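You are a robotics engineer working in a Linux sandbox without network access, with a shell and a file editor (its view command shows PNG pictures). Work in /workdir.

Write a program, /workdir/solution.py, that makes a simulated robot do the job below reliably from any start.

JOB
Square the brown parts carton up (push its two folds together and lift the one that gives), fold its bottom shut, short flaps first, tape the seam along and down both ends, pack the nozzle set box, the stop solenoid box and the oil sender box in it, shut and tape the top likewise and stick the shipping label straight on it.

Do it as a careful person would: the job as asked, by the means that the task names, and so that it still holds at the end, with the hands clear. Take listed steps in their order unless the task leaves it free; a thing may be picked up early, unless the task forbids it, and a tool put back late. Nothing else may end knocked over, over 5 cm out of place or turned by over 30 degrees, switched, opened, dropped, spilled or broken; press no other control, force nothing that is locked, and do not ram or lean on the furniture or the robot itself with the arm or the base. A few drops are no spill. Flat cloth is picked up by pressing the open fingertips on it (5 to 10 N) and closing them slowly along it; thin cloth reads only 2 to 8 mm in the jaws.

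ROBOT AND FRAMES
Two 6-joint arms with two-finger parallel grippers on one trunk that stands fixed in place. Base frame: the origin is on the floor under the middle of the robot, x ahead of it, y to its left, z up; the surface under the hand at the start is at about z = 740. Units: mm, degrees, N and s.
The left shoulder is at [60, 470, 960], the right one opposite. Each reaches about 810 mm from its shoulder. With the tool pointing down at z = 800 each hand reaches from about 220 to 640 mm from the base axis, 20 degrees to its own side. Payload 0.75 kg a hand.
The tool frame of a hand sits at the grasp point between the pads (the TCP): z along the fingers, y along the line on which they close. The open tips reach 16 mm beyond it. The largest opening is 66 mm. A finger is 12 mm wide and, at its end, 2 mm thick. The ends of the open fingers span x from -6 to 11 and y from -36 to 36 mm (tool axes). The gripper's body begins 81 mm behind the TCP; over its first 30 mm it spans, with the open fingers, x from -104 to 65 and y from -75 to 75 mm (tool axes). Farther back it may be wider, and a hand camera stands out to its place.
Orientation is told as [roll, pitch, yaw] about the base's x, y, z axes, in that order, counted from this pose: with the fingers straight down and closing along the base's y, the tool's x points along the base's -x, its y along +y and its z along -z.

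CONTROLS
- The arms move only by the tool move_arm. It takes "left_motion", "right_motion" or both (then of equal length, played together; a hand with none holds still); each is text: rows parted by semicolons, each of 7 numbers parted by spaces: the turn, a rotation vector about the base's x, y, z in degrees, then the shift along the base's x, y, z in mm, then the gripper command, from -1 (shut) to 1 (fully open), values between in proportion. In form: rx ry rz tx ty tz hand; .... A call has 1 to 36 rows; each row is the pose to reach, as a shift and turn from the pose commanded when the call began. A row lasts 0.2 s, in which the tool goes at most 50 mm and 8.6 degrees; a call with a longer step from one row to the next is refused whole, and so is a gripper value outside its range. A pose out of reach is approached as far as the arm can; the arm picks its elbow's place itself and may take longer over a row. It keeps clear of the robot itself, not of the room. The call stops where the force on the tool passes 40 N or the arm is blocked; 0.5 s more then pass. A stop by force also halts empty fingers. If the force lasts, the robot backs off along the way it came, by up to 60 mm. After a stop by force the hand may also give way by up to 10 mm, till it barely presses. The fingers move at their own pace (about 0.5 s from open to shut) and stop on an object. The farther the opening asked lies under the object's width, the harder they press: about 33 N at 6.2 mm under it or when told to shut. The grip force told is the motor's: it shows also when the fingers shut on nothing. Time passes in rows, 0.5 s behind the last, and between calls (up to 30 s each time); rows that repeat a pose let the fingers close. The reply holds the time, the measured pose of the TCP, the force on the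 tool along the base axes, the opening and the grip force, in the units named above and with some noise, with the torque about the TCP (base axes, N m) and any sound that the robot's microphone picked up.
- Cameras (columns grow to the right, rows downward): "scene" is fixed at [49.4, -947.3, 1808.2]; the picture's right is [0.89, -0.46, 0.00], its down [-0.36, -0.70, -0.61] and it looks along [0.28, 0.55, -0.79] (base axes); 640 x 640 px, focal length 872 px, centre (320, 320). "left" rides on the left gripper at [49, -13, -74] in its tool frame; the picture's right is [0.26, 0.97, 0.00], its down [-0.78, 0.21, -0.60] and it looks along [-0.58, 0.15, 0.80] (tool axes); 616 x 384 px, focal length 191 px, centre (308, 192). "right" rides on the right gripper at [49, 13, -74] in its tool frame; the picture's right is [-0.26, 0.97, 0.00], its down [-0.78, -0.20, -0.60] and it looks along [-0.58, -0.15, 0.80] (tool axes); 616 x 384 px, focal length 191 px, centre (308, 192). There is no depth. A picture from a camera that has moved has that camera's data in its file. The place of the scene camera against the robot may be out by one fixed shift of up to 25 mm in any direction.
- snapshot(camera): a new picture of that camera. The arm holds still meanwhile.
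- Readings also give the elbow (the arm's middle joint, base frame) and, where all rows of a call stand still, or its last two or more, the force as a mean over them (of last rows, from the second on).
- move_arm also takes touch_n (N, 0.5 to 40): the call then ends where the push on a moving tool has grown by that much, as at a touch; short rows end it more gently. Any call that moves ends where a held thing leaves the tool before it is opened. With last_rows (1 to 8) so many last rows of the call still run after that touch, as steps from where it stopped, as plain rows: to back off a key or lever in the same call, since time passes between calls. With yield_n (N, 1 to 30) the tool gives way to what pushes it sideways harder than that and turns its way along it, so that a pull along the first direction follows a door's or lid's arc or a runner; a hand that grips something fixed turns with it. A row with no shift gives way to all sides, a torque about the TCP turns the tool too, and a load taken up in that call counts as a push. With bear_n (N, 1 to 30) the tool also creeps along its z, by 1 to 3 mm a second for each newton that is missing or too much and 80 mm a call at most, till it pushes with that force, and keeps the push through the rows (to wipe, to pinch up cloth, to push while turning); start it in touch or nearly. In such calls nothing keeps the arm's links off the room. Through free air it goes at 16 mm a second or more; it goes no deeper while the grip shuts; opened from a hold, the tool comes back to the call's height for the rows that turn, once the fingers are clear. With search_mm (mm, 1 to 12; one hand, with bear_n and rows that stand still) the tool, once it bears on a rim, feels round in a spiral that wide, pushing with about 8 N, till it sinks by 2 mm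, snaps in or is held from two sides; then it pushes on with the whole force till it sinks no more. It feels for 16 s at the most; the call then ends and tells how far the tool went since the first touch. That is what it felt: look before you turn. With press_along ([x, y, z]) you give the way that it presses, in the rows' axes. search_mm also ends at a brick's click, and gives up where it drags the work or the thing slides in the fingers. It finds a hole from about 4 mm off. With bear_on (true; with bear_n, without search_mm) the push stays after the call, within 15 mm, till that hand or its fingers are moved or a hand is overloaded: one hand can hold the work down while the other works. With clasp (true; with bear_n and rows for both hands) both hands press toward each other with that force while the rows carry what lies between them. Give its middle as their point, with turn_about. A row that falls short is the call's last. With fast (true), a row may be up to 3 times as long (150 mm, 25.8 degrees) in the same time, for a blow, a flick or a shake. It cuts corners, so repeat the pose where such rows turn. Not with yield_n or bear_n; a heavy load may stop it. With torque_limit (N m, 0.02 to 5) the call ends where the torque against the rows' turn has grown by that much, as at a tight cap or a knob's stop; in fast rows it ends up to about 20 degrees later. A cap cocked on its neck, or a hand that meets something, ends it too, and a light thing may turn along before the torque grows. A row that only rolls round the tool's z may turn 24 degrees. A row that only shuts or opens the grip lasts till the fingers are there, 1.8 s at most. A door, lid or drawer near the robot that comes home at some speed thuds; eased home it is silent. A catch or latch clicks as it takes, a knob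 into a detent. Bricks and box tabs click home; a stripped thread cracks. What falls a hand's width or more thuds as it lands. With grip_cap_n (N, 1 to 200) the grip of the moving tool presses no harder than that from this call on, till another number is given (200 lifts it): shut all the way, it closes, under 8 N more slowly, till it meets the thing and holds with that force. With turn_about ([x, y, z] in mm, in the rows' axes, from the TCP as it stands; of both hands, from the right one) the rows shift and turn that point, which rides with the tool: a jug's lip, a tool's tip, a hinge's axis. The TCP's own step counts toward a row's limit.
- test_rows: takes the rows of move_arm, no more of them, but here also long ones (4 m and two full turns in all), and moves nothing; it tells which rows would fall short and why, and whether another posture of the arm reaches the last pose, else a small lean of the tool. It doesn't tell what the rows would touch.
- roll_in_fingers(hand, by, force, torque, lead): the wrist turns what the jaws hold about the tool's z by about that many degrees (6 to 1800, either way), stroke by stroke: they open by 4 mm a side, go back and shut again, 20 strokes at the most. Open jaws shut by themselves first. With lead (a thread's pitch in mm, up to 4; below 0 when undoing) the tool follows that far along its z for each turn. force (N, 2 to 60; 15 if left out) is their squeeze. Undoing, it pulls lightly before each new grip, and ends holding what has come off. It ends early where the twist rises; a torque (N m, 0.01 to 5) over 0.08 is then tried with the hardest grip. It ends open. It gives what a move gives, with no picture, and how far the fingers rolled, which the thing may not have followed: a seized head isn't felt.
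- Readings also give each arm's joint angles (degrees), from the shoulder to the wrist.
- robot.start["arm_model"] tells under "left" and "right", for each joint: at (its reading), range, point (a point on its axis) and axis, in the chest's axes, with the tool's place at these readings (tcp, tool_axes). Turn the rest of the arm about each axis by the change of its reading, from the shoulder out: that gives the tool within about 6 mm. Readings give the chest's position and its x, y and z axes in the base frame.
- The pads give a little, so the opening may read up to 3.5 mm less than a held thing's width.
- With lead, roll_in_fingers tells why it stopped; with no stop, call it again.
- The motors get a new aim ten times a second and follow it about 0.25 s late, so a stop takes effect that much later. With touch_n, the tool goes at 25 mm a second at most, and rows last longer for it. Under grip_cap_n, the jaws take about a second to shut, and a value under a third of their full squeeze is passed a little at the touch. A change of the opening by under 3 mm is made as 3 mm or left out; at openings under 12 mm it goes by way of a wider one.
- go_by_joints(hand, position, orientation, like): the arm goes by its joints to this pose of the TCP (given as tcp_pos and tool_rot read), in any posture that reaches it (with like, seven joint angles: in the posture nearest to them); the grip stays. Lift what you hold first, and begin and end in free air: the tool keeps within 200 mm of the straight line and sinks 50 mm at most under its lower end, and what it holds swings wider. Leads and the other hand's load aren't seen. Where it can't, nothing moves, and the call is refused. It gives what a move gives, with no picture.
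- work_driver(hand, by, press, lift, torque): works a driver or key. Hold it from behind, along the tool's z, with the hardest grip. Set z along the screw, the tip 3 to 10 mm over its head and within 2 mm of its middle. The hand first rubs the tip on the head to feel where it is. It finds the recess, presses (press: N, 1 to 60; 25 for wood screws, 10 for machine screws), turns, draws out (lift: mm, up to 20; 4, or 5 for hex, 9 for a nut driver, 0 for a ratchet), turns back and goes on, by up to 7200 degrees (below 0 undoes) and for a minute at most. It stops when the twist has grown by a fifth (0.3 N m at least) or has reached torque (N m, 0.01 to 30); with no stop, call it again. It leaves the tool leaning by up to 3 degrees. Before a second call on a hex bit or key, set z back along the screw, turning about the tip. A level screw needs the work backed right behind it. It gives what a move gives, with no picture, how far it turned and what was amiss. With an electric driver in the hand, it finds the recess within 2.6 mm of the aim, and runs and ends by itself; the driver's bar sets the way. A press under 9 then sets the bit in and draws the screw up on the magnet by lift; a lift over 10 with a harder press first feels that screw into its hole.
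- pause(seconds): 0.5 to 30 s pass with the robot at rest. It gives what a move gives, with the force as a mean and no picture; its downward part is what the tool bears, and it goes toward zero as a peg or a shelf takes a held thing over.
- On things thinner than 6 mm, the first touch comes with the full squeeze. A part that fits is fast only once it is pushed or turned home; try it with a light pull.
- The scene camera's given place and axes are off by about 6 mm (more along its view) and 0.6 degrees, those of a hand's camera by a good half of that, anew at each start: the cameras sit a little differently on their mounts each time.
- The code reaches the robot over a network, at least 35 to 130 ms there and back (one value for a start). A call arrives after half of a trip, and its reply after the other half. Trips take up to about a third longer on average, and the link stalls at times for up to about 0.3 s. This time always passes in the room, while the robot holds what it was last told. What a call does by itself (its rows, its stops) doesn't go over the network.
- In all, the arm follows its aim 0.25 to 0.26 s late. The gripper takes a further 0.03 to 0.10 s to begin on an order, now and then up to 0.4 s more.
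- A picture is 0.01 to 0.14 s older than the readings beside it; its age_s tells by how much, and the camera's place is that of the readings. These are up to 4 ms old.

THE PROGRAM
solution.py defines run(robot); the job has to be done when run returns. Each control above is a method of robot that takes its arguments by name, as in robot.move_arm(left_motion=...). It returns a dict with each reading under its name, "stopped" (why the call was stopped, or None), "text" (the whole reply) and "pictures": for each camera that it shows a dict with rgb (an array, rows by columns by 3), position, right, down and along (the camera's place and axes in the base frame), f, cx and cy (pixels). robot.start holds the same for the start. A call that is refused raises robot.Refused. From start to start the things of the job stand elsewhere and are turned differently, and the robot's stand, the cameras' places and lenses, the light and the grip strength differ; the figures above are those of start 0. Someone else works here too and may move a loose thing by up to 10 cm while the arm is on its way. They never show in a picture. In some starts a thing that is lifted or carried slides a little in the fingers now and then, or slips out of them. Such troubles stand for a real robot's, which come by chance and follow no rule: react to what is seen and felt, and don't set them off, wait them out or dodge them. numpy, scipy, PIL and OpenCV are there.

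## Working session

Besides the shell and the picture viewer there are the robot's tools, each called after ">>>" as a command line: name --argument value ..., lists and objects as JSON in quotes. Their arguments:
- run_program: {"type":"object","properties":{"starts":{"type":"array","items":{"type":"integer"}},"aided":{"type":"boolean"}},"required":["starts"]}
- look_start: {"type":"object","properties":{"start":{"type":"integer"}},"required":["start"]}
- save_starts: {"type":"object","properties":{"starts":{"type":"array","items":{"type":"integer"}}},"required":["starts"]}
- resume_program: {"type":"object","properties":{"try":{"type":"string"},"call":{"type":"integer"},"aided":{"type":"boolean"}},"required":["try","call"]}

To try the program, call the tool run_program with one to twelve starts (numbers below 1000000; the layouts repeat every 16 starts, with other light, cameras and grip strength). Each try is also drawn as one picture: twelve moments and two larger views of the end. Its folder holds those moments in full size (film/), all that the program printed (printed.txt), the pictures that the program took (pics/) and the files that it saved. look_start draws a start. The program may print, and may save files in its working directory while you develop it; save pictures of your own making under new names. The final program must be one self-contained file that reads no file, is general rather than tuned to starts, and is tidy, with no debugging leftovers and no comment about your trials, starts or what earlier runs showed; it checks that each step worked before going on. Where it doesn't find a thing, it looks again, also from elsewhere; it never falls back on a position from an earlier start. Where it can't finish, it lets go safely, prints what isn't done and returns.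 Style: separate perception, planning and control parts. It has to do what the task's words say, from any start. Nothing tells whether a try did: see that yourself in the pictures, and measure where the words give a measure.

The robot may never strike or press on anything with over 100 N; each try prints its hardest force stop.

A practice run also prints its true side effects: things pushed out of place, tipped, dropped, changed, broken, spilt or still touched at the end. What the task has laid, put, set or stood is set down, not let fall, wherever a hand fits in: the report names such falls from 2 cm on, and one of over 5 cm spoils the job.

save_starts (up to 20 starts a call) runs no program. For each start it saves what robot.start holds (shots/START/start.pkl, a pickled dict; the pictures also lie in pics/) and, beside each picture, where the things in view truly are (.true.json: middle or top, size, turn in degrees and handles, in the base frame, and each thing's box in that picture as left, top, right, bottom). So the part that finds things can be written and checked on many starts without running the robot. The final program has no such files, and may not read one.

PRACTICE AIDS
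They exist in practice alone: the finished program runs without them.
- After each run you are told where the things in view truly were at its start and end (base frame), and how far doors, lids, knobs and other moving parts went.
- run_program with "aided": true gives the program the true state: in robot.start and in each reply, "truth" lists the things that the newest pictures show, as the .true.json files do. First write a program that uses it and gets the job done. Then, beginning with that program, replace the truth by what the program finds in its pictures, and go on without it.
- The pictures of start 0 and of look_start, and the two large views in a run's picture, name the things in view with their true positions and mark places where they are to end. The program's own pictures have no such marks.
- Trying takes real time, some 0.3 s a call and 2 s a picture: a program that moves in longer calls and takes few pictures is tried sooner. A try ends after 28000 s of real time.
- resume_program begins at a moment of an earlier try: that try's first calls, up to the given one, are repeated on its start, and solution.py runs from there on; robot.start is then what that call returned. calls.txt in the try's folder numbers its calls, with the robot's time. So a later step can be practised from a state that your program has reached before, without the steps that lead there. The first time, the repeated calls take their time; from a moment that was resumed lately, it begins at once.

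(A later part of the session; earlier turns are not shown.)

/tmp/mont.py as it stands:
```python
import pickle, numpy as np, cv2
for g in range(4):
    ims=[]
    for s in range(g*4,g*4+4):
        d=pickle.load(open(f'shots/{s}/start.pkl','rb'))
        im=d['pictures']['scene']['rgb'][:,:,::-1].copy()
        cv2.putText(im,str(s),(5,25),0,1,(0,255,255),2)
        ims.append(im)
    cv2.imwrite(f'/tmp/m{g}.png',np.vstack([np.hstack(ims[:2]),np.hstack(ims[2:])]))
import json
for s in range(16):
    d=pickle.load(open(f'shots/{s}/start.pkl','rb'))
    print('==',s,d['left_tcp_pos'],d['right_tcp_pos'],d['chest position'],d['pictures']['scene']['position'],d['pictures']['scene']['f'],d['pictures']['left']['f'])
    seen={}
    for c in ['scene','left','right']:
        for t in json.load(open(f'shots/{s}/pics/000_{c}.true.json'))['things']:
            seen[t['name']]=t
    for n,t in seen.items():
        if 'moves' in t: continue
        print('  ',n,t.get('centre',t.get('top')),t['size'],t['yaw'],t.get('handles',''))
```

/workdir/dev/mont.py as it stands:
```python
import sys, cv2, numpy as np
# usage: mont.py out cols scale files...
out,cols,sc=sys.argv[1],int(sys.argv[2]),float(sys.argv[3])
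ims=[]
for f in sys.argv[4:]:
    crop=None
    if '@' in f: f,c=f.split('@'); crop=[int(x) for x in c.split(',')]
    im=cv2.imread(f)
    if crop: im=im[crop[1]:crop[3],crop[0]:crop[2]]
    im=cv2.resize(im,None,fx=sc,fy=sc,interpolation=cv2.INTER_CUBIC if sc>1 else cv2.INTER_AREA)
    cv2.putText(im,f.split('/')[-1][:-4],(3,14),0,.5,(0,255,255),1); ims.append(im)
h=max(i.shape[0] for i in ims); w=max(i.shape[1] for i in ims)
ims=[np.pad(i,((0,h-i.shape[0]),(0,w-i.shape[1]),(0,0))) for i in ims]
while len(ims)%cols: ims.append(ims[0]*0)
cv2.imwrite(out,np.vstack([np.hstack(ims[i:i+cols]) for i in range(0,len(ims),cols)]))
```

View /tmp/a.png

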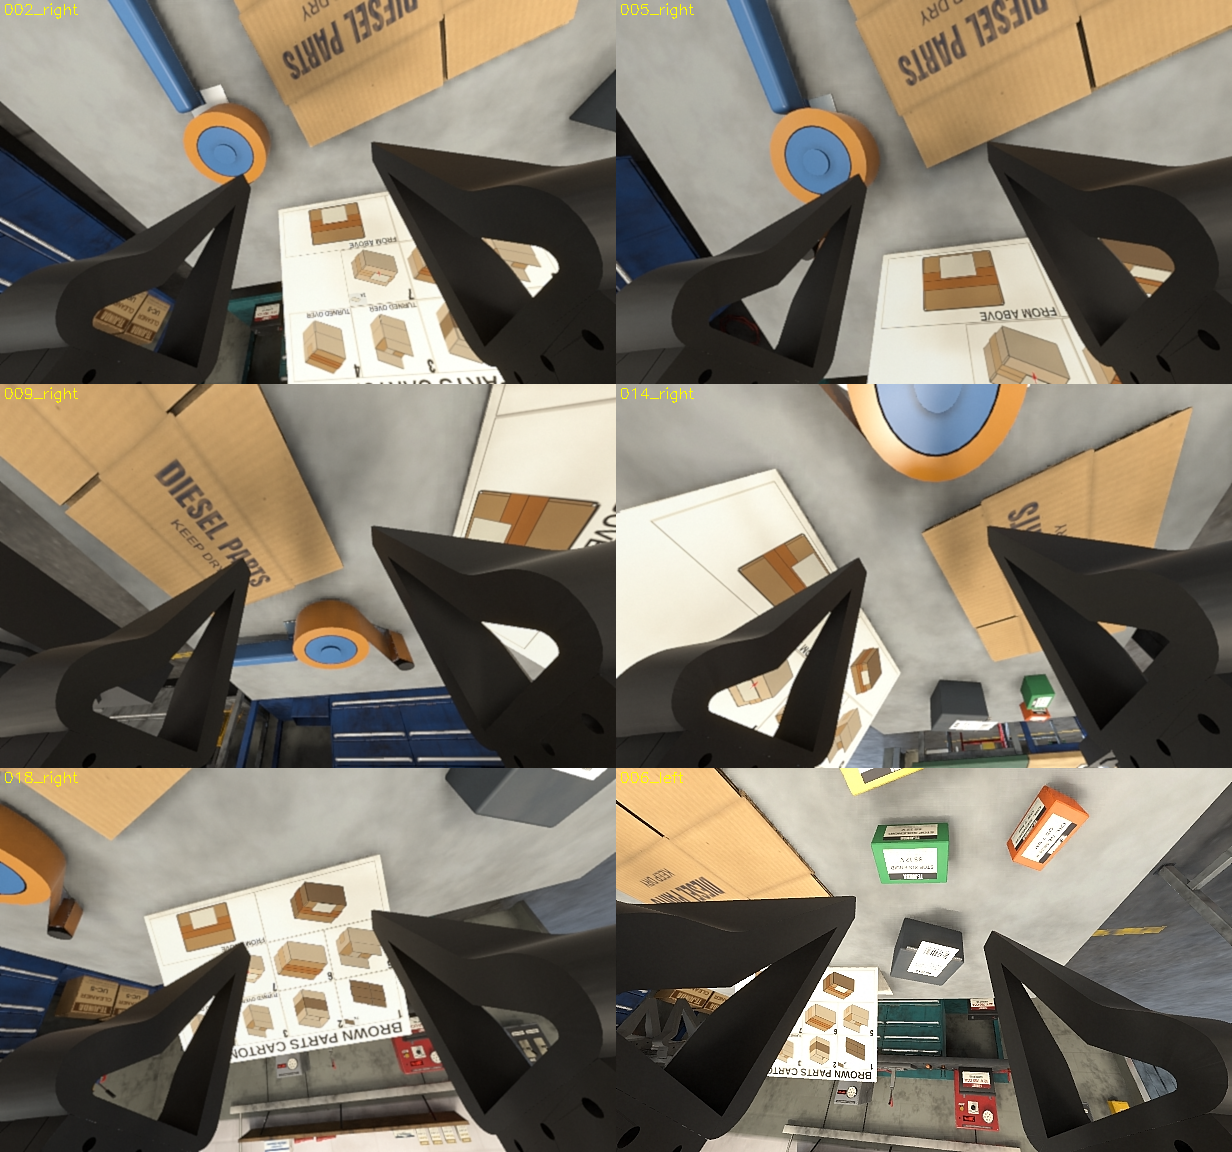

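```bash
cd /workdir; cat > dev/kin.py <<'E'
import math
import numpy as np
import cv2
from scipy.spatial.transform import Rotation

HANDS = ("left", "right")
X, Y, Z = np.eye(3)
TOOL_DOWN = np.diag([-1.0, 1.0, -1.0])


def vec(*a):
    return np.array(a, float)


def unit(v):
    return np.asarray(v, float) / np.linalg.norm(v)


def turn(axis, degrees):
    return Rotation.from_rotvec(unit(axis) * degrees, degrees=True).as_matrix()


def rotvec(R):
    return Rotation.from_matrix(R).as_rotvec(degrees=True)


def from_rotvec(w):
    return Rotation.from_rotvec(w, degrees=True).as_matrix()


def from_rpy(rpy):
    return Rotation.from_euler("xyz", rpy, degrees=True).as_matrix() @ TOOL_DOWN


def to_rpy(R):
    return Rotation.from_matrix(R @ TOOL_DOWN).as_euler("xyz", degrees=True)


def wrap(a, period=360.0):
    return (a + period / 2) % period - period / 2


def tool_axes(z, y):
    """Tool orientation with the fingers along z that closes as nearly as possible along y."""
    z = unit(z)
    y = unit(np.asarray(y, float) - np.dot(y, z) * z)
    return np.column_stack([np.cross(y, z), y, z])


UPPER, FORE, HAND, BEND = 305.9, 300.0, 199.8, 11.31
SHOULDER = {"left": vec(60, 470, 960), "right": vec(60, -470, 960)}
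LIMITS = np.array([[-175, 175], [-104, 70], [2, 178], [-175, 175], [-105, 126], [-175, 175]], float)


def ik(hand, p, R, flip=False):
    """Six joint angles for a TCP pose and the slack left in the arm's stretch (mm)."""
    w = p - HAND * R[:, 2] - SHOULDER[hand]
    d = np.linalg.norm(w)
    slack = UPPER + FORE - d
    dd = min(d, UPPER + FORE - 1e-6)
    az = math.atan2(w[1], w[0])
    c = lambda a, b, o: math.acos(max(-1, min(1, (a * a + b * b - o * o) / (2 * a * b))))
    q2 = math.pi / 2 - math.atan2(w[2], math.hypot(w[0], w[1])) - c(UPPER, dd, FORE) - math.radians(BEND)
    q3 = math.pi - c(UPPER, FORE, dd) + math.radians(BEND)
    ca, sa, cb, sb = math.cos(az), math.sin(az), math.cos(q2 + q3), math.sin(q2 + q3)
    M = np.array([[ca * cb, -sa, ca * sb], [sa * cb, ca, sa * sb], [-sb, 0, cb]]).T @ R
    s = -1 if flip else 1
    q5 = s * math.acos(max(-1, min(1, M[2, 2])))
    q4 = math.atan2(s * M[1, 2], s * M[0, 2])
    q6 = math.atan2(s * M[2, 1], -s * M[2, 0])
    m = -1 if hand == "left" else 1
    return np.degrees([m * az, q2, q3, m * q4, q5, m * q6]), slack


def fk(hand, q):
    m = -1 if hand == "left" else 1
    R = turn(Z, m * q[0]) @ turn(Y, q[1])
    elbow = SHOULDER[hand] + R @ turn(Y, BEND) @ Z * UPPER
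    R = R @ turn(Y, q[2])
    wrist = elbow + R @ Z * FORE
    R = R @ turn(Z, m * q[3]) @ turn(Y, q[4]) @ turn(Z, m * q[5])
    return wrist + R @ Z * HAND, R, elbow, wrist
E
cat > /tmp/t.py <<'E'
import sys; sys.path.insert(0,'/workdir/dev')
from kin import *
import pickle
np.set_printoptions(precision=1,suppress=True)
for s in range(4):
    d=pickle.load(open(f'shots/{s}/start.pkl','rb'))
    for h in HANDS:
        q=np.delete(d[h+'_joint angles'],2)
        p,R,e,w=fk(h,q)
        print(h,q,ik(h,vec(*d[h+'_tcp_pos']),from_rpy(d[h+'_tool_rot'])),p-d[h+'_tcp_pos'],to_rpy(R)-d[h+'_tool_rot'],e-d[h+'_elbow'])
print(ik('right',vec(516.0, -256.9, 964.5),from_rpy([-0.1, -29.8, -0.4])))
print(ik('left',vec(316.5, 46.9, 949.1),from_rpy([1.2, -18.5, -20.6])))
E
python3 /tmp/t.py
```

```text
left [ 57.   50.6  15.4   0.1 115.   56.9] (array([ 57. ,  50.6,  15.1,  -0. , 115.2,  56.9]), np.float64(0.339960767874004)) [ 0.1 -0.1 -0.8] [-0.   0.1 -0. ] [-0.  -0.3 -1. ]
right [11.8  6.3 96.  -0.1 78.4 11.6] (array([11.8,  6.2, 96.1, -0.1, 78.3, 11.7]), np.float64(158.39054892872673)) [ 0.3 -0.1 -0.2] [-0.   0.1  0.1] [ 0.9 -0.1 -0.4]
left [42.3 15.3 85.9  0.  79.4 42.3] (array([42.4, 15.2, 86. , -0.1, 79.4, 42.4]), np.float64(124.29943772287874)) [ 0.7 -0.3 -0.2] [-0.1  0.   0. ] [ 0.2 -0.1 -0.6]
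right [52.  17.2 73.   0.  90.5 51.9] (array([51.9, 17.1, 73.1, -0.1, 90.6, 51.9]), np.float64(85.83043663814715)) [-0.2  0.9 -0.6] [0.  0.  0.1] [-0.2 -0.  -0.2]
left [24.  10.2 82.6  0.  87.8 23.9] (array([23.9, 10.1, 82.7,  0. , 87.7, 23.9]), np.float64(113.88014154222475)) [ 0.1 -0.4 -0. ] [ 0.   0.  -0.1] [ 0.5 -0.6 -0.5]
right [60.4 16.  70.1  0.1 94.7 60.4] (array([60.4, 15.9, 70.2,  0. , 94.6, 60.5]), np.float64(78.3495613327625)) [-0.   0.4  0.1] [0.1 0.1 0.1] [ 0.3 -0.2 -0.3]
left [34.7 10.5 80.   0.1 90.2 34.6] (array([34.7, 10.4, 80.1,  0. , 90.1, 34.6]), np.float64(105.89618769939426)) [ 0.3 -0.1 -0.5] [0.  0.1 0. ] [ 0.4 -0.7  0.2]
right [53.6 25.  69.7  0.  86.1 53.5] (array([53.6, 24.9, 69.8, -0. , 86.1, 53.6]), np.float64(77.09944850892396)) [-0.1  0.2 -0.5] [-0.   0.1  0.1] [ 0.5  0.8 -0.6]
(array([ 31. ,  14.3,  94.7, -20.9,  46.9,  42.5]), np.float64(153.41846469989525))
(array([ 64.2,  20.4,  85.4, -15.3,  62.3,  49.5]), np.float64(122.19928097559631))
```

```bash
cd /workdir; cat > dev/ctl0.py <<'E'

class Arms:
    def __init__(s, robot):
        s.robot = robot; s.now = robot.start
        s.cmd = {h: s.pose(h) for h in HANDS}
        s.grip = {h: min(1,s.now[h + "_gripper_width"] / 33 - 1) for h in HANDS}
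        s.n=0
    def pose(s, h):
        return vec(*s.now[h + "_tcp_pos"]), from_rpy(s.now[h + "_tool_rot"])
    def force(s,h): return vec(*s.now[h+'_ft_force'])
    def play(s, paths, **kw):
        """paths: hand -> list of (p,R,g)"""
        n = max(len(v) for v in paths.values())
        paths = {h: v + [v[-1]] * (n - len(v)) for h, v in paths.items()}
        for a in range(0, n, 36):
            m = {}
            for h, v in paths.items():
                p0, R0 = s.cmd[h]
                m[h + "_motion"] = ";".join(" ".join("%.3f" % x for x in (*rotvec(R @ R0.T), *(p - p0), g)) for p, R, g in v[a:a + 36])
            s.now = s.robot.move_arm(**m, **kw); s.n+=1
            short = [l for l in s.now["text"].split('\n') if "out of reach" in l]
            bad = s.now["stopped"] or short
            for h, v in paths.items():
                p, R, g = v[a:a + 36][-1]
                s.cmd[h] = s.pose(h) if bad else (p, R); s.grip[h] = g
            if bad:
                print('  STOP', s.now['stopped'], short); return False
        return True
    def go(s, step=40, rot=8, hold=0, **kw):
        t = {h: kw.pop(h) for h in HANDS if h in kw}
        t = {h: (v if isinstance(v,list) else [v]) for h,v in t.items()}
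        paths = {h: [] for h in t}
        cur = {h: (*s.cmd[h], s.grip[h]) for h in t}
        for i in range(max(len(v) for v in t.values())):
            nxt={}; n=1
            for h in t:
                v = t[h][min(i,len(t[h])-1)]
                v = tuple(v)+(None,)*(3-len(v))
                p,R,g = [c if x is None else x for x,c in zip(v,cur[h])]
                p=np.array(p,float); nxt[h]=(p,R,g)
                n = max(n, math.ceil(np.linalg.norm(p - cur[h][0]) / step), math.ceil(np.linalg.norm(rotvec(R @ cur[h][1].T)) / rot))
            for h in t:
                (p0,R0,_),(p,R,g)=cur[h],nxt[h]; w=rotvec(R@R0.T)
                paths[h]+=[(p0+(p-p0)*k/n, from_rotvec(w*k/n)@R0, g) for k in range(1,n+1)]
            cur=nxt
        for h in t:
            paths[h]+=[paths[h][-1]]*hold
            q,sl=ik(h,*paths[h][-1][:2])
            if sl<2 or (q<LIMITS[:,0]).any() or (q>LIMITS[:,1]).any(): print('  IKWARN',h,q.round(),round(sl))
        return s.play(paths, **kw)
    def settle(s,tol=1.5,tries=3,**t):
        for _ in range(tries):
            u={}
            for h,(p,R) in t.items():
                pm,Rm=s.pose(h); u[h]=(s.cmd[h][0]+p-pm, R@Rm.T@s.cmd[h][1])
            if max(np.linalg.norm(t[h][0]-s.pose(h)[0]) for h in t)<tol: break
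            s.go(**u)
    def snap(s,c):
        s.now=s.robot.snapshot(camera=c); s.n+=1
        return s.now['pictures'][c]
    def show(s,tag='',hands=HANDS):
        o='#%d %s t=%.1f'%(s.n,tag,s.now['t'])
        for h in hands:
            p,R=s.pose(h)
            o+=' | %s p%s e%s r%s F%s w%.1f'%(h[0],p.round(1),(p-s.cmd[h][0]).round(1),to_rpy(R).round(),s.force(h).round(1),s.now[h+'_gripper_width'])
        if s.now.get('sound'): o+=' SOUND '+str(s.now['sound'])
        print(o)
    def truth(s,cam='scene'):
        if cam: s.snap(cam)
        return {t['name'].replace('brown parts ',''):t for t in s.now['truth']}
    def state(s,cam='scene'):
        T=s.truth(cam); o=[]
        for n,t in T.items():
            if 'now' in t: o.append('%s=%d'%(''.join(w[0] for w in n.split()[1:]),t['now']))
        for n in ('carton','blue tape gun','shipping label'):
            if n in T: o.append('%s%s y%s t%s'%(n,T[n]['centre'],T[n]['yaw'],T[n]['tilt']))
        print('    ',' '.join(sorted(o))); return T
np.set_printoptions(precision=1,suppress=True)
E
cat > dev/mk.sh <<'E'
#!/bin/bash
# build an experiment: stdin is appended to the libs
cd /workdir; cat dev/kin.py dev/ctl0.py - > solution.py; python3 -m py_compile solution.py
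E
chmod +x dev/mk.sh
cat > /tmp/t.py <<'E'
import sys; sys.path.insert(0,'/workdir/dev')
from kin import *
import pickle
d=pickle.load(open(f'shots/0/start.pkl','rb'))['pictures']['scene']
def bp(u,v,z):
    r=d['along']+d['right']*(u-d['cx'])/d['f']+d['down']*(v-d['cy'])/d['f']
    return (d['position']+r*(z-d['position'][2])/r[2]).round()
print(bp(585,490,794),bp(490,483,796),bp(370,567,785),bp(455,525,785),bp(332,521,745),bp(465,427,745),bp(317,285,745),bp(193,361,745))
E
python3 /tmp/t.py
dev/mk.sh <<'E'
def run(robot):
    a=Arms(robot)
    a.go(right=([570,-570,900],from_rpy([0,0,0]))); a.show(); a.snap('right')
    a.go(right=([600,-580,830],from_rpy([0,0,0]))); a.show(); a.snap('right')
    a.go(right=([570,-540,830],from_rpy([-35,0,0]))); a.show(); a.snap('right')
    a.go(right=([580,-620,830],from_rpy([40,0,0]))); a.show(); a.snap('right')
    a.go(right=([500,-580,900],from_rpy([0,0,0]))); a.show(); a.snap('right')
    a.go(right=([400,-590,880],from_rpy([0,0,0]))); a.show(); a.snap('right')
    a.go(right=([450,-520,830],from_rpy([-40,0,0]))); a.show(); a.snap('right')
    a.go(right=([560,-520,800],from_rpy([-60,0,20]))); a.show(); a.snap('right')
    a.go(right=([450,-500,950],from_rpy([0,0,0]))); 
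    a.go(left=([400,60,880],from_rpy([0,-40,-40]))); a.show(); a.snap('left')
    a.go(left=([470,50,840],from_rpy([0,-60,-40]))); a.show(); a.snap('left')
E
```

```text
[ 588. -646.  794.] [ 485. -583.  796.] [ 295. -606.  785.] [ 417. -607.  785.] [ 292. -515.  745.] [ 525. -475.  745.] [ 460. -146.  745.] [ 228. -193.  745.]
```

>>> run_program --starts '[0]' --aided true

```text
start 0: the program ran to its end; ended at 21 s after 21 calls; force stops 0; side effects: none; picture: runs/003_start0/film.png
truly, at the start (base frame, mm): brown parts carton middle [366.0, -256.0, 742.0], turned -79.0 degrees; nozzle set box middle [282.0, 13.0, 756.0], turned -82.0 degrees; brown parts carton inside top [322.0, -265.0, 813.0], turned -79.0 degrees; stop solenoid box middle [376.0, 9.0, 762.0], turned -95.0 degrees; oil sender box middle [370.0, 155.0, 760.0], turned -25.0 degrees; shipping label middle [541.0, 13.0, 815.0], turned -116.0 degrees; brown parts carton back wall middle [392.0, -394.0, 751.0], turned to 178.0 degrees (shut 90.0, open 0.0); brown parts carton back top flap middle [477.0, -378.0, 751.0], turned to 0.0 degrees (shut 90.0, open 0.0); brown parts carton right top flap middle [478.0, -408.0, 744.0], turned to -0.0 degrees (shut 90.0, open 0.0); brown parts carton right wall middle [397.0, -424.0, 744.0], turned to 2.0 degrees (shut 90.0, open 0.0); brown parts carton back bottom flap middle [307.0, -410.0, 751.0], turned to 0.0 degrees (shut 90.0, open 0.0); brown parts carton right bottom flap middle [316.0, -439.0, 744.0], turned to -0.0 degrees (shut 90.0, open 0.0); brown parts carton front top flap middle [451.0, -240.0, 742.0], turned to 0.0 degrees (shut 90.0, open 0.0); blue tape gun middle [451.0, -584.0, 769.0], turned -2.0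 degrees; brown parts carton left top flap middle [441.0, -211.0, 748.0], turned to 0.0 degrees (shut 90.0, open 0.0); brown parts carton left wall middle [360.0, -227.0, 748.0], turned to 2.0 degrees (shut 90.0, open 0.0)
truly, at the end (base frame, mm): nozzle set box middle [282.0, 13.0, 756.0], turned -82.0 degrees; brown parts carton inside top [322.0, -265.0, 813.0], turned -79.0 degrees; stop solenoid box middle [376.0, 9.0, 762.0], turned -95.0 degrees; oil sender box middle [370.0, 155.0, 760.0], turned -25.0 degrees; shipping label middle [541.0, 13.0, 815.0], turned -116.0 degrees; label feeder middle [571.0, -1.0, 777.0], turned -116.0 degrees; blue tape gun middle [451.0, -584.0, 769.0], turned -2.0 degrees; brown parts carton right wall middle [397.0, -424.0, 744.0], turned to 2.0 degrees (shut 90.0, open 0.0); brown parts carton right top flap middle [478.0, -408.0, 744.0], turned to -0.0 degrees (shut 90.0, open 0.0); brown parts carton back wall middle [392.0, -394.0, 751.0], turned to 178.0 degrees (shut 90.0, open 0.0); brown parts carton back top flap middle [477.0, -378.0, 751.0], turned to 0.0 degrees (shut 90.0, open 0.0); brown parts carton right bottom flap middle [316.0, -439.0, 744.0], turned to -0.0 degrees (shut 90.0, open 0.0); brown parts carton back bottom flap middle [307.0, -410.0, 751.0], turned to 0.0 degrees (shut 90.0, open 0.0); brown parts carton left top flap middle [441.0, -211.0, 748.0], turned to 0.0 degrees (shut 90.0, open 0.0); brown parts carton left wall middle [360.0, -227.0, 748.0], turned to 2.0 degrees (shut 90.0, open 0.0); brown parts carton front top flap middle [451.0, -240.0, 742.0], turned to 0.0 degrees (shut 90.0, open 0.0)
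truly, parts that move: brown parts carton back wall turns from 90 (shut) to 0 (open) degrees: 178 at the start, 178 to 178 on the way, 178 at the end; brown parts carton back top flap turns from 90 (shut) to 0 (open) degrees: 0 at the start, 0 to 0 on the way, 0 at the end; brown parts carton right top flap turns from 90 (shut) to 0 (open) degrees: -0 at the start, -0 to -0 on the way, -0 at the end; brown parts carton right wall turns from 90 (shut) to 0 (open) degrees: 2 at the start, 2 to 2 on the way, 2 at the end; brown parts carton back bottom flap turns from 90 (shut) to 0 (open) degrees: 0 at the start, 0 to 0 on the way, 0 at the end; brown parts carton right bottom flap turns from 90 (shut) to 0 (open) degrees: -0 at the start, -0 to -0 on the way, -0 at the end; brown parts carton front top flap turns from 90 (shut) to 0 (open) degrees: 0 at the start, 0 to 0 on the way, 0 at the end; brown parts carton left top flap turns from 90 (shut) to 0 (open) degrees: 0 at the start, 0 to 0 on the way, 0 at the end
#1  t=2.0 | l p[ 353.9   16.2 1019. ] e[-0.1 -0.5 -8.1] r[ 2.  1. -0.] F[ 1.1 -1.8  0.3] w66.0 | r p[ 567.  -567.4  899.3] e[-3.   2.6 -0.7] r[0. 0. 0.] F[-8.6  0.8 -1.8] w66.0
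#3  t=3.1 | l p[ 353.9   16.2 1019.2] e[-0.1 -0.5 -7.9] r[ 1.  1. -0.] F[ 1.2 -1.9  0.1] w66.0 | r p[ 594.3 -577.3  829.6] e[-5.7  2.7 -0.4] r[0. 1. 0.] F[-9.2  1.2  0. ] w66.0
#5  t=4.8 | l p[ 353.9   16.2 1019.5] e[-0.1 -0.5 -7.6] r[ 1.  1. -0.] F[ 0.8 -2.1  0. ] w66.0 | r p[ 567.1 -540.4  816.3] e[ -2.9  -0.4 -13.7] r[-34.   1.   0.] F[ 7.2  1.2 -1.5] w66.0
#7  t=7.5 | l p[ 354.1   16.1 1019.8] e[ 0.1 -0.6 -7.3] r[ 1.  1. -0.] F[ 1.  -2.1 -0.9] w66.0 | r p[ 578.1 -618.1  828. ] e[-1.9  1.9 -2. ] r[40.  0. -1.] F[-10.2   5.6   0.8] w66.0
#9  t=9.4 | l p[ 354.1   16.1 1020.1] e[ 0.1 -0.6 -7. ] r[ 1.  1. -0.] F[ 0.7 -1.7  0.8] w66.0 | r p[ 498.9 -580.8  887.9] e[ -1.1  -0.8 -12.1] r[ 1.  1. -0.] F[ 6.6 -2.4 -0.3] w66.0
#11  t=10.7 | l p[ 354.1   16.1 1020.3] e[ 0.1 -0.6 -6.8] r[ 1.  1. -0.] F[ 0.7 -0.7 -0.1] w66.0 | r p[ 399.9 -588.   876. ] e[-0.1  2.  -4. ] r[1. 1. 0.] F[ 5.5 -2.5 -1.8] w66.0
#13  t=12.4 | l p[ 354.1   16.4 1020.9] e[ 0.1 -0.3 -6.2] r[ 1.  1. -0.] F[ 0.9 -1.8  0.2] w66.0 | r p[ 445.9 -521.   832.2] e[-4.1 -1.   2.2] r[-39.   0.   1.] F[-4.4 -1.6  0.5] w66.0
#15  t=13.9 | l p[ 354.1   16.3 1021.1] e[ 0.1 -0.4 -6. ] r[ 1.  1. -0.] F[ 1.2 -0.6  0.2] w66.0 | r p[ 554.7 -522.1  800.5] e[-5.3 -2.1  0.5] r[-59.   0.  20.] F[-5.  -1.3  1.7] w66.0
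#18  t=18.5 | l p[396.6  62.5 874.6] e[-3.4  2.5 -5.4] r[ -1. -38. -40.] F[ 2.7 -4.8 -1.9] w66.0 | r p[ 448.1 -498.2  939.4] e[ -1.9   1.8 -10.6] r[0. 1. 0.] F[ 1.1  1.3 -2.7] w66.0
#20  t=20.6 | l p[464.   55.  844.9] e[-6.   5.   4.9] r[ -2. -59. -40.] F[-4.9  4.3  2.9] w66.0 | r p[ 448.5 -498.2  939.9] e[ -1.5   1.8 -10.1] r[0. 1. 0.] F[ 2.   0.  -2.3] w66.0
```

```bash
cd /workdir; ls runs/003_start0/pics/*.png | tail -n +4 | xargs -n1 basename | tr '\n' ' '; python3 dev/mont.py /tmp/a.png 2 1 $(ls runs/003_start0/pics/*.png | tail -n +4)
```

```text
002_right.png 004_right.png 006_right.png 009_right.png 011_right.png 013_right.png 015_right.png 018_right.png 022_left.png 024_left.png 
```

View /tmp/a.png

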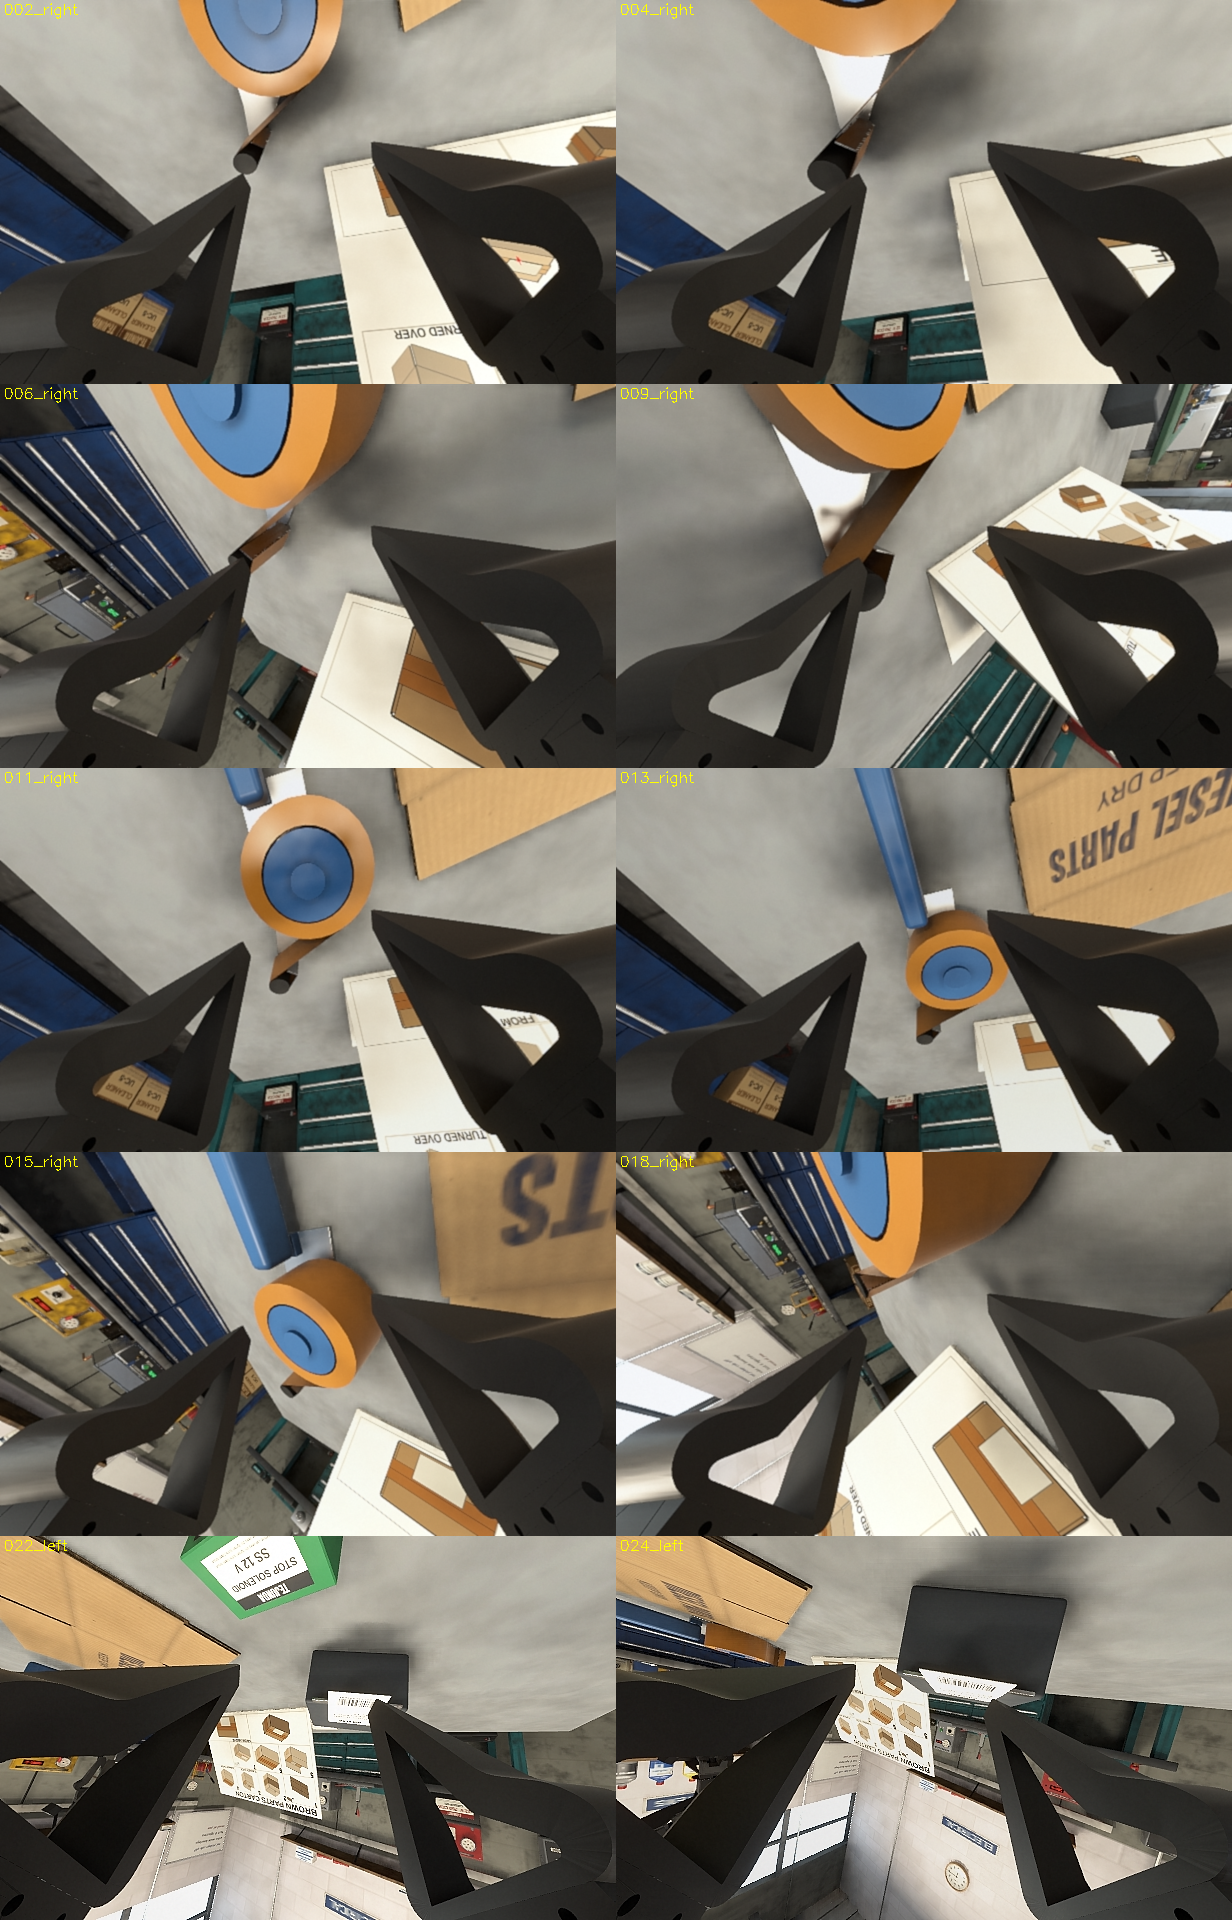

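```bash
cd /workdir; P=runs/003_start0/pics; python3 dev/mont.py /tmp/a.png 3 3 $P/004_right.png@170,70,300,200 $P/006_right.png@200,90,330,220 $P/009_right.png@180,110,310,240 shots/7/pics/000_scene.png@510,510,640,640 shots/1/pics/000_scene.png@510,510,640,640 shots/8/pics/000_scene.png@500,180,630,310
```

```text
(no output)
```

View /tmp/a.png

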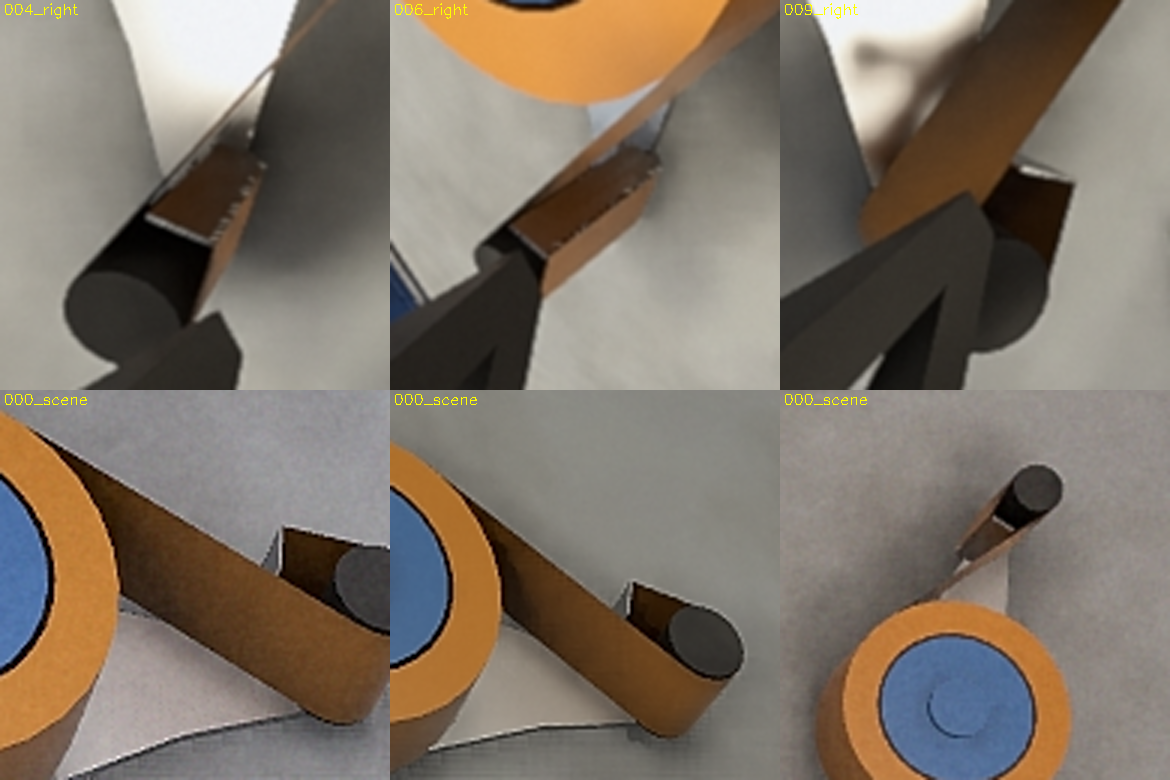

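```bash
cd /workdir; cat > dev/rect.py <<'E'
import sys; sys.path.insert(0,'/workdir/dev')
from kin import *
import pickle, json
def loadpic(f):
    d=json.load(open(f[:-4]+'.json')); d={k:np.array(v) for k,v in d.items()}; d['rgb']=cv2.imread(f)[:,:,::-1]; return d
def proj(d,P):
    q=P-d['position']; z=q@d['along']
    return np.stack([d['cx']+d['f']*(q@d['right'])/z,d['cy']+d['f']*(q@d['down'])/z],-1)
def rect(d,o,ex,ey,xr,yr,s,grid=20):
    xs=np.arange(xr[0],xr[1],1/s); ys=np.arange(yr[1],yr[0],-1/s)
    P=o+xs[None,:,None]*ex+ys[:,None,None]*ey
    uv=proj(d,P).astype(np.float32)
    im=cv2.remap(d['rgb'][:,:,::-1].copy(),uv[...,0]-.5,uv[...,1]-.5,cv2.INTER_CUBIC)
    if grid:
      for x in range(int(np.ceil(xr[0]/grid))*grid,int(xr[1]),grid):
        for y in range(int(np.ceil(yr[0]/grid))*grid,int(yr[1]),grid):
            c=(int((x-xr[0])*s),int((yr[1]-y)*s)); cv2.circle(im,c,2 if x%100==0 or y%100==0 else 1,(0,0,255) if x==0 or y==0 else (0,255,0),-1)
    return im
def bp(d,u,v,z):
    r=d['along']+d['right']*(u-d['cx'])/d['f']+d['down']*(v-d['cy'])/d['f']
    return d['position']+r*(z-d['position'][2])/r[2]
E
cat > /tmp/t.py <<'E'
import sys; sys.path.insert(0,'/workdir/dev')
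from rect import *
o=[]
for s,c,yaw in [(8,(458,-514),10),(10,(429,-536),-2)]:
    d=pickle.load(open(f'shots/{s}/start.pkl','rb'))['pictures']['scene']
    R=turn(Z,yaw)
    o.append(rect(d,vec(*c,794),R[:,0],R[:,1],(-180,190),(-90,90),3))
cv2.imwrite('/tmp/a.png',np.vstack(o))
E
python3 /tmp/t.py
```

```text
(no output)
```

View /tmp/a.png

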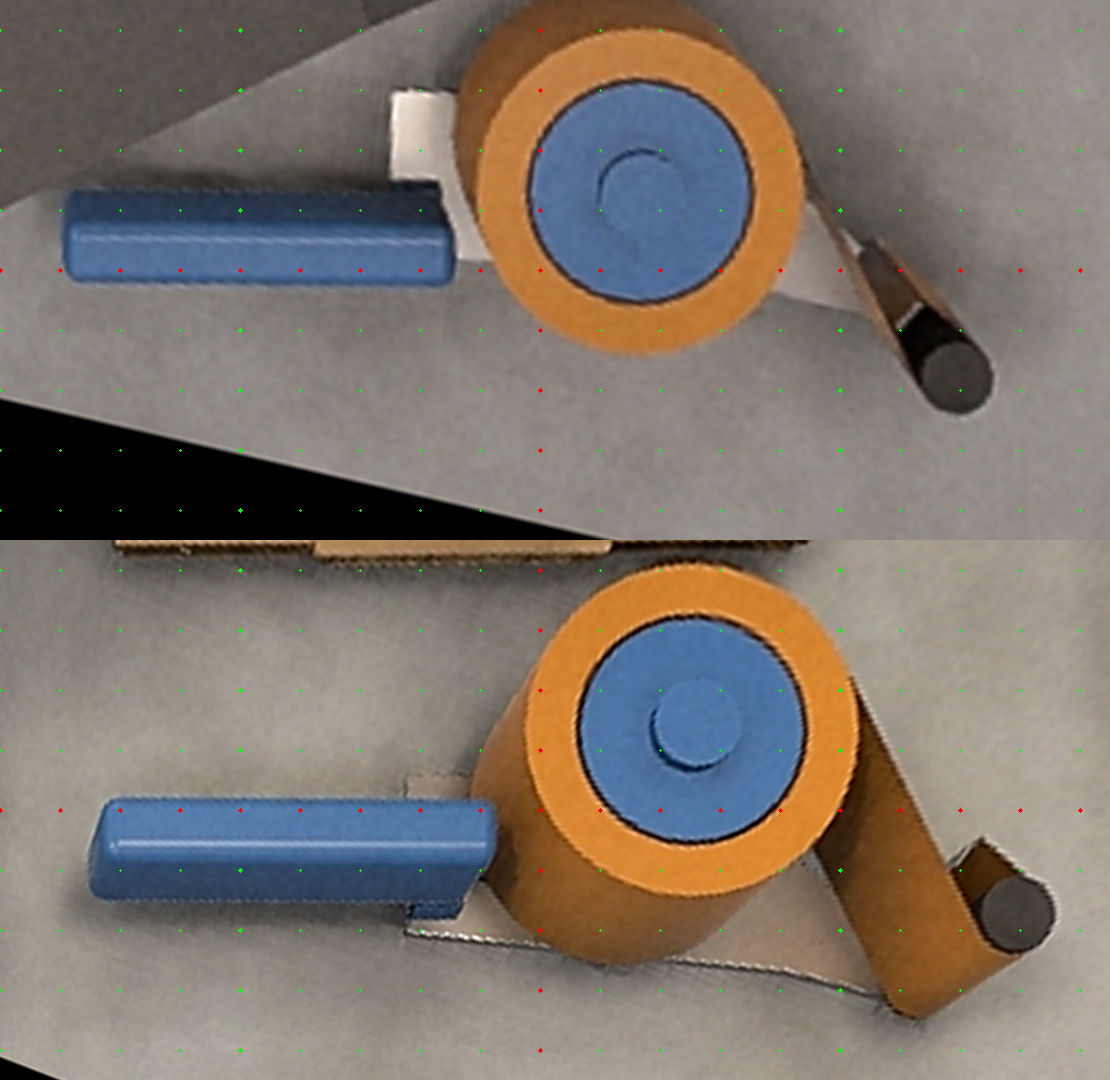

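```bash
cd /workdir; dev/mk.sh <<'E'
def run(robot):
    a=Arms(robot)
    # geometry of the right hand seen by left camera
    a.go(right=([400,-120,900],from_rpy([0,0,0]),-1),left=([400,70,960],tool_axes([0.1,-1,-0.1],[1,0,0]),1)); a.show(); a.snap('left'); a.snap('scene')
    a.go(right=([400,-120,900],from_rpy([0,0,90]),-1)); a.show(); a.snap('left');a.snap('scene')
    a.go(right=([400,-120,900],from_rpy([0,0,90]),1),hold=3); a.show(); a.snap('left');a.snap('scene')
    a.go(right=([450,-330,900],from_rpy([0,0,0]),-1),left=([350,250,1000],from_rpy([0,0,0]),1)); a.show()
    # stiffness
    a.go(right=([560,-250,790],None),hold=2); a.show(hands=['right'])
    for z in [770,760,750,745,740,735,730,720,710,720,730,740,750,760,770]:
        a.go(right=([560,-250,z],None),hold=2); a.show('z%d'%z,hands=['right'])
    a.go(right=([560,-250,790],None),hold=2); a.show(hands=['right'])
    a.go(right=([560,-250,720],None),touch_n=4); a.show('touch',hands=['right']); print(a.now['text'])
    a.go(right=(None,None),hold=2); a.show(hands=['right'])
    a.go(right=(a.cmd['right'][0]+[0,0,40],None),hold=2); a.show(hands=['right'])
    a.go(right=(a.cmd['right'][0]+[0,0,-30],None),hold=2); a.show(hands=['right'])
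    a.go(right=(None,None),hold=10,bear_n=5); a.show('bear',hands=['right']); print(a.now['text'])
    a.go(right=(None,None),hold=2); a.show(hands=['right'])
    a.go(right=(a.cmd['right'][0]+[0,0,40],None),hold=2); a.show(hands=['right'])
E
```

```text
(no output)
```

>>> run_program --starts '[6]'

```text
start 6: the program ran to its end; ended at 44 s after 34 calls; force stops 4, the hardest at 47 N; side effects: none; picture: runs/004_start6/film.png
truly, at the start (base frame, mm): brown parts carton middle [398.0, -123.0, 742.0], turned -105.0 degrees; nozzle set box middle [276.0, 141.0, 756.0], turned 88.0 degrees; brown parts carton inside top [355.0, -111.0, 813.0], turned -105.0 degrees; stop solenoid box middle [433.0, 67.0, 762.0], turned 175.0 degrees; oil sender box middle [361.0, 153.0, 760.0], turned -84.0 degrees; shipping label middle [472.0, 214.0, 815.0], turned -125.0 degrees; label feeder middle [500.0, 195.0, 777.0], turned -125.0 degrees; brown parts carton left bottom flap middle [326.0, -72.0, 748.0], turned to 0.0 degrees (shut 90.0, open 0.0); brown parts carton front bottom flap middle [314.0, -101.0, 742.0], turned to 0.0 degrees (shut 90.0, open 0.0); brown parts carton left wall middle [405.0, -94.0, 748.0], turned to 2.0 degrees (shut 90.0, open 0.0); brown parts carton back bottom flap middle [278.0, -236.0, 751.0], turned to 0.0 degrees (shut 90.0, open 0.0); brown parts carton right bottom flap middle [274.0, -266.0, 744.0], turned to -0.0 degrees (shut 90.0, open 0.0); brown parts carton back wall middle [361.0, -258.0, 751.0], turned to 178.0 degrees (shut 90.0, open 0.0); brown parts carton left top flap middle [485.0, -115.0, 748.0], turned to 0.0 degrees (shut 90.0, open 0.0); brown parts carton right wall middle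 [354.0, -287.0, 744.0], turned to 2.0 degrees (shut 90.0, open 0.0); brown parts carton front top flap middle [481.0, -145.0, 742.0], turned to 0.0 degrees (shut 90.0, open 0.0)
truly, at the end (base frame, mm): nozzle set box middle [276.0, 141.0, 756.0], turned 88.0 degrees; stop solenoid box middle [433.0, 67.0, 762.0], turned 175.0 degrees; oil sender box middle [361.0, 153.0, 760.0], turned -84.0 degrees; shipping label middle [472.0, 214.0, 815.0], turned -125.0 degrees; brown parts carton back top flap middle [445.0, -280.0, 751.0], turned to 0.0 degrees (shut 90.0, open 0.0); brown parts carton front top flap middle [481.0, -145.0, 742.0], turned to 0.0 degrees (shut 90.0, open 0.0); brown parts carton right top flap middle [433.0, -308.0, 744.0], turned to -0.0 degrees (shut 90.0, open 0.0); brown parts carton left top flap middle [485.0, -115.0, 748.0], turned to 0.0 degrees (shut 90.0, open 0.0); brown parts carton back wall middle [361.0, -258.0, 751.0], turned to 178.0 degrees (shut 90.0, open 0.0); brown parts carton right wall middle [354.0, -287.0, 744.0], turned to 2.0 degrees (shut 90.0, open 0.0); brown parts carton left wall middle [405.0, -94.0, 748.0], turned to 2.0 degrees (shut 90.0, open 0.0); leaflet middle [718.0, -91.0, 873.0], turned -96.0 degrees; blue tape gun middle [447.0, -496.0, 769.0], turned -9.0 degrees; label feeder middle [500.0, 195.0, 777.0], turned -125.0 degrees; brown parts carton back bottom flap middle [278.0, -236.0, 751.0], turned to 0.0 degrees (shut 90.0, open 0.0); brown parts carton right bottom flap middle [274.0, -266.0, 744.0], turned to -0.0 degrees (shut 90.0, open 0.0)
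truly, parts that move: brown parts carton left bottom flap turns from 90 (shut) to 0 (open) degrees: 0 at the start, 0 to 0 on the way, 0 at the end; brown parts carton front bottom flap turns from 90 (shut) to 0 (open) degrees: 0 at the start, 0 to 0 on the way, 0 at the end; brown parts carton left wall turns from 90 (shut) to 0 (open) degrees: 2 at the start, 2 to 2 on the way, 2 at the end; brown parts carton back bottom flap turns from 90 (shut) to 0 (open) degrees: 0 at the start, 0 to 0 on the way, 0 at the end; brown parts carton right bottom flap turns from 90 (shut) to 0 (open) degrees: -0 at the start, -0 to -0 on the way, -0 at the end; brown parts carton back wall turns from 90 (shut) to 0 (open) degrees: 178 at the start, 178 to 178 on the way, 178 at the end; brown parts carton left top flap turns from 90 (shut) to 0 (open) degrees: 0 at the start, 0 to 0 on the way, 0 at the end; brown parts carton right wall turns from 90 (shut) to 0 (open) degrees: 2 at the start, 2 to 2 on the way, 2 at the end
s far along as the tool got []
#28 touch t=35.4 | r p[ 562.9 -248.9  756.7] e[0. 0. 0.] r[ 2. -3.  1.] F[2.5 2.  5. ] w0.2
t: 35.4
left_tcp_pos: [349.4, 249.4, 1003.9]
left_tool_rot: [-0.2, -0.3, -0.4]
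left_ft_force: [0.3, 0.0, 0.6]
left_moment: [-0.04, 0.02, -0.03]
left_gripper_width: 66.0
left_finger_force: 0.1
left_joint angles: [37.3, 1.5, 0.0, 99.0, 0.1, 79.2, 36.9]
left_elbow: [113.9, 429.0, 1258.1]
right_tcp_pos: [562.9, -248.9, 756.7]
right_tool_rot: [1.6, -2.9, 0.9]
right_ft_force: [2.5, 2.0, 5.0]
right_moment: [-0.07, 0.12, 0.03]
right_gripper_width: 0.2
right_finger_force: 0.3
right_joint angles: [23.6, 52.1, 0.0, 65.9, 0.5, 58.7, 22.4]
right_elbow: [310.1, -361.0, 1097.2]
right joints allow a turn about the tool's z of: [150.0, -190.0]
chest position: [-0.1, 0.1, 959.9]
chest axes: [[1.0, 0.0, 0.0002], [0.0, 1.0, 0.0], [-0.0002, 0.0, 1.0]]
stops so far: 4, the hardest at 47 N
stopped in row 2 (right hand): the force on the tool changed by as much as was asked; the commanded pose now lies on the row's line, as far along as the tool got
#29  t=36.5 | r p[ 562.8 -249.   756.8] e[-0.1 -0.1  0.1] r[ 2. -3.  1.] F[4.6 1.6 3.2] w0.1
#30  t=37.7 | r p[ 556.5 -251.9  778.1] e[ -6.4  -3.  -18.6] r[ 1. -1.  1.] F[-0.1 -0.5 -3.5] w0.0
#31  t=38.9 | r p[ 565.8 -247.6  777. ] e[ 2.9  1.3 10.3] r[ 2. -4.  1.] F[0.5 0.3 2.4] w0.0
#32 bear t=41.6 | r p[ 564.8 -247.9  756.8] e[ 1.9  1.  -9.9] r[ 2. -3.  1.] F[-8.5 -3.2 10.5] w0.4
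t: 41.6
left_tcp_pos: [349.3, 249.4, 1003.9]
left_tool_rot: [-0.2, -0.3, -0.4]
left_ft_force: [0.7, -0.9, 0.4]
left_mean force: [0.23, 0.01, -0.05]
left_moment: [-0.02, 0.02, -0.01]
left_gripper_width: 66.0
left_finger_force: 0.1
left_joint angles: [37.3, 1.5, 0.0, 99.0, 0.0, 79.2, 36.9]
left_elbow: [113.9, 429.0, 1258.1]
right_tcp_pos: [564.8, -247.9, 756.8]
right_tool_rot: [1.8, -3.4, 0.9]
right_ft_force: [-8.5, -3.2, 10.5]
right_mean force: [-5.06, -2.3, 5.8]
right_moment: [-0.09, 0.21, -0.02]
right_gripper_width: 0.4
right_finger_force: 1.4
right_joint angles: [23.6, 52.2, 0.0, 65.9, 0.5, 58.2, 22.4]
right_elbow: [311.0, -360.0, 1097.0]
right joints allow a turn about the tool's z of: [150.0, -190.0]
chest position: [-0.2, 0.1, 959.9]
chest axes: [[1.0, 0.0, 0.0003], [0.0, 1.0, 0.0], [-0.0003, 0.0, 1.0]]
stops so far: 4, the hardest at 47 N
#33  t=42.8 | r p[ 564.9 -247.8  756.8] e[ 2.   1.1 -9.9] r[ 2. -3.  1.] F[-9.  -3.2 10.3] w0.4
#34  t=43.9 | r p[ 558.7 -250.9  765.4] e[ -4.2  -2.  -41.3] r[ 1. -1.  1.] F[-1.4 -1.2 -2.5] w0.0
```

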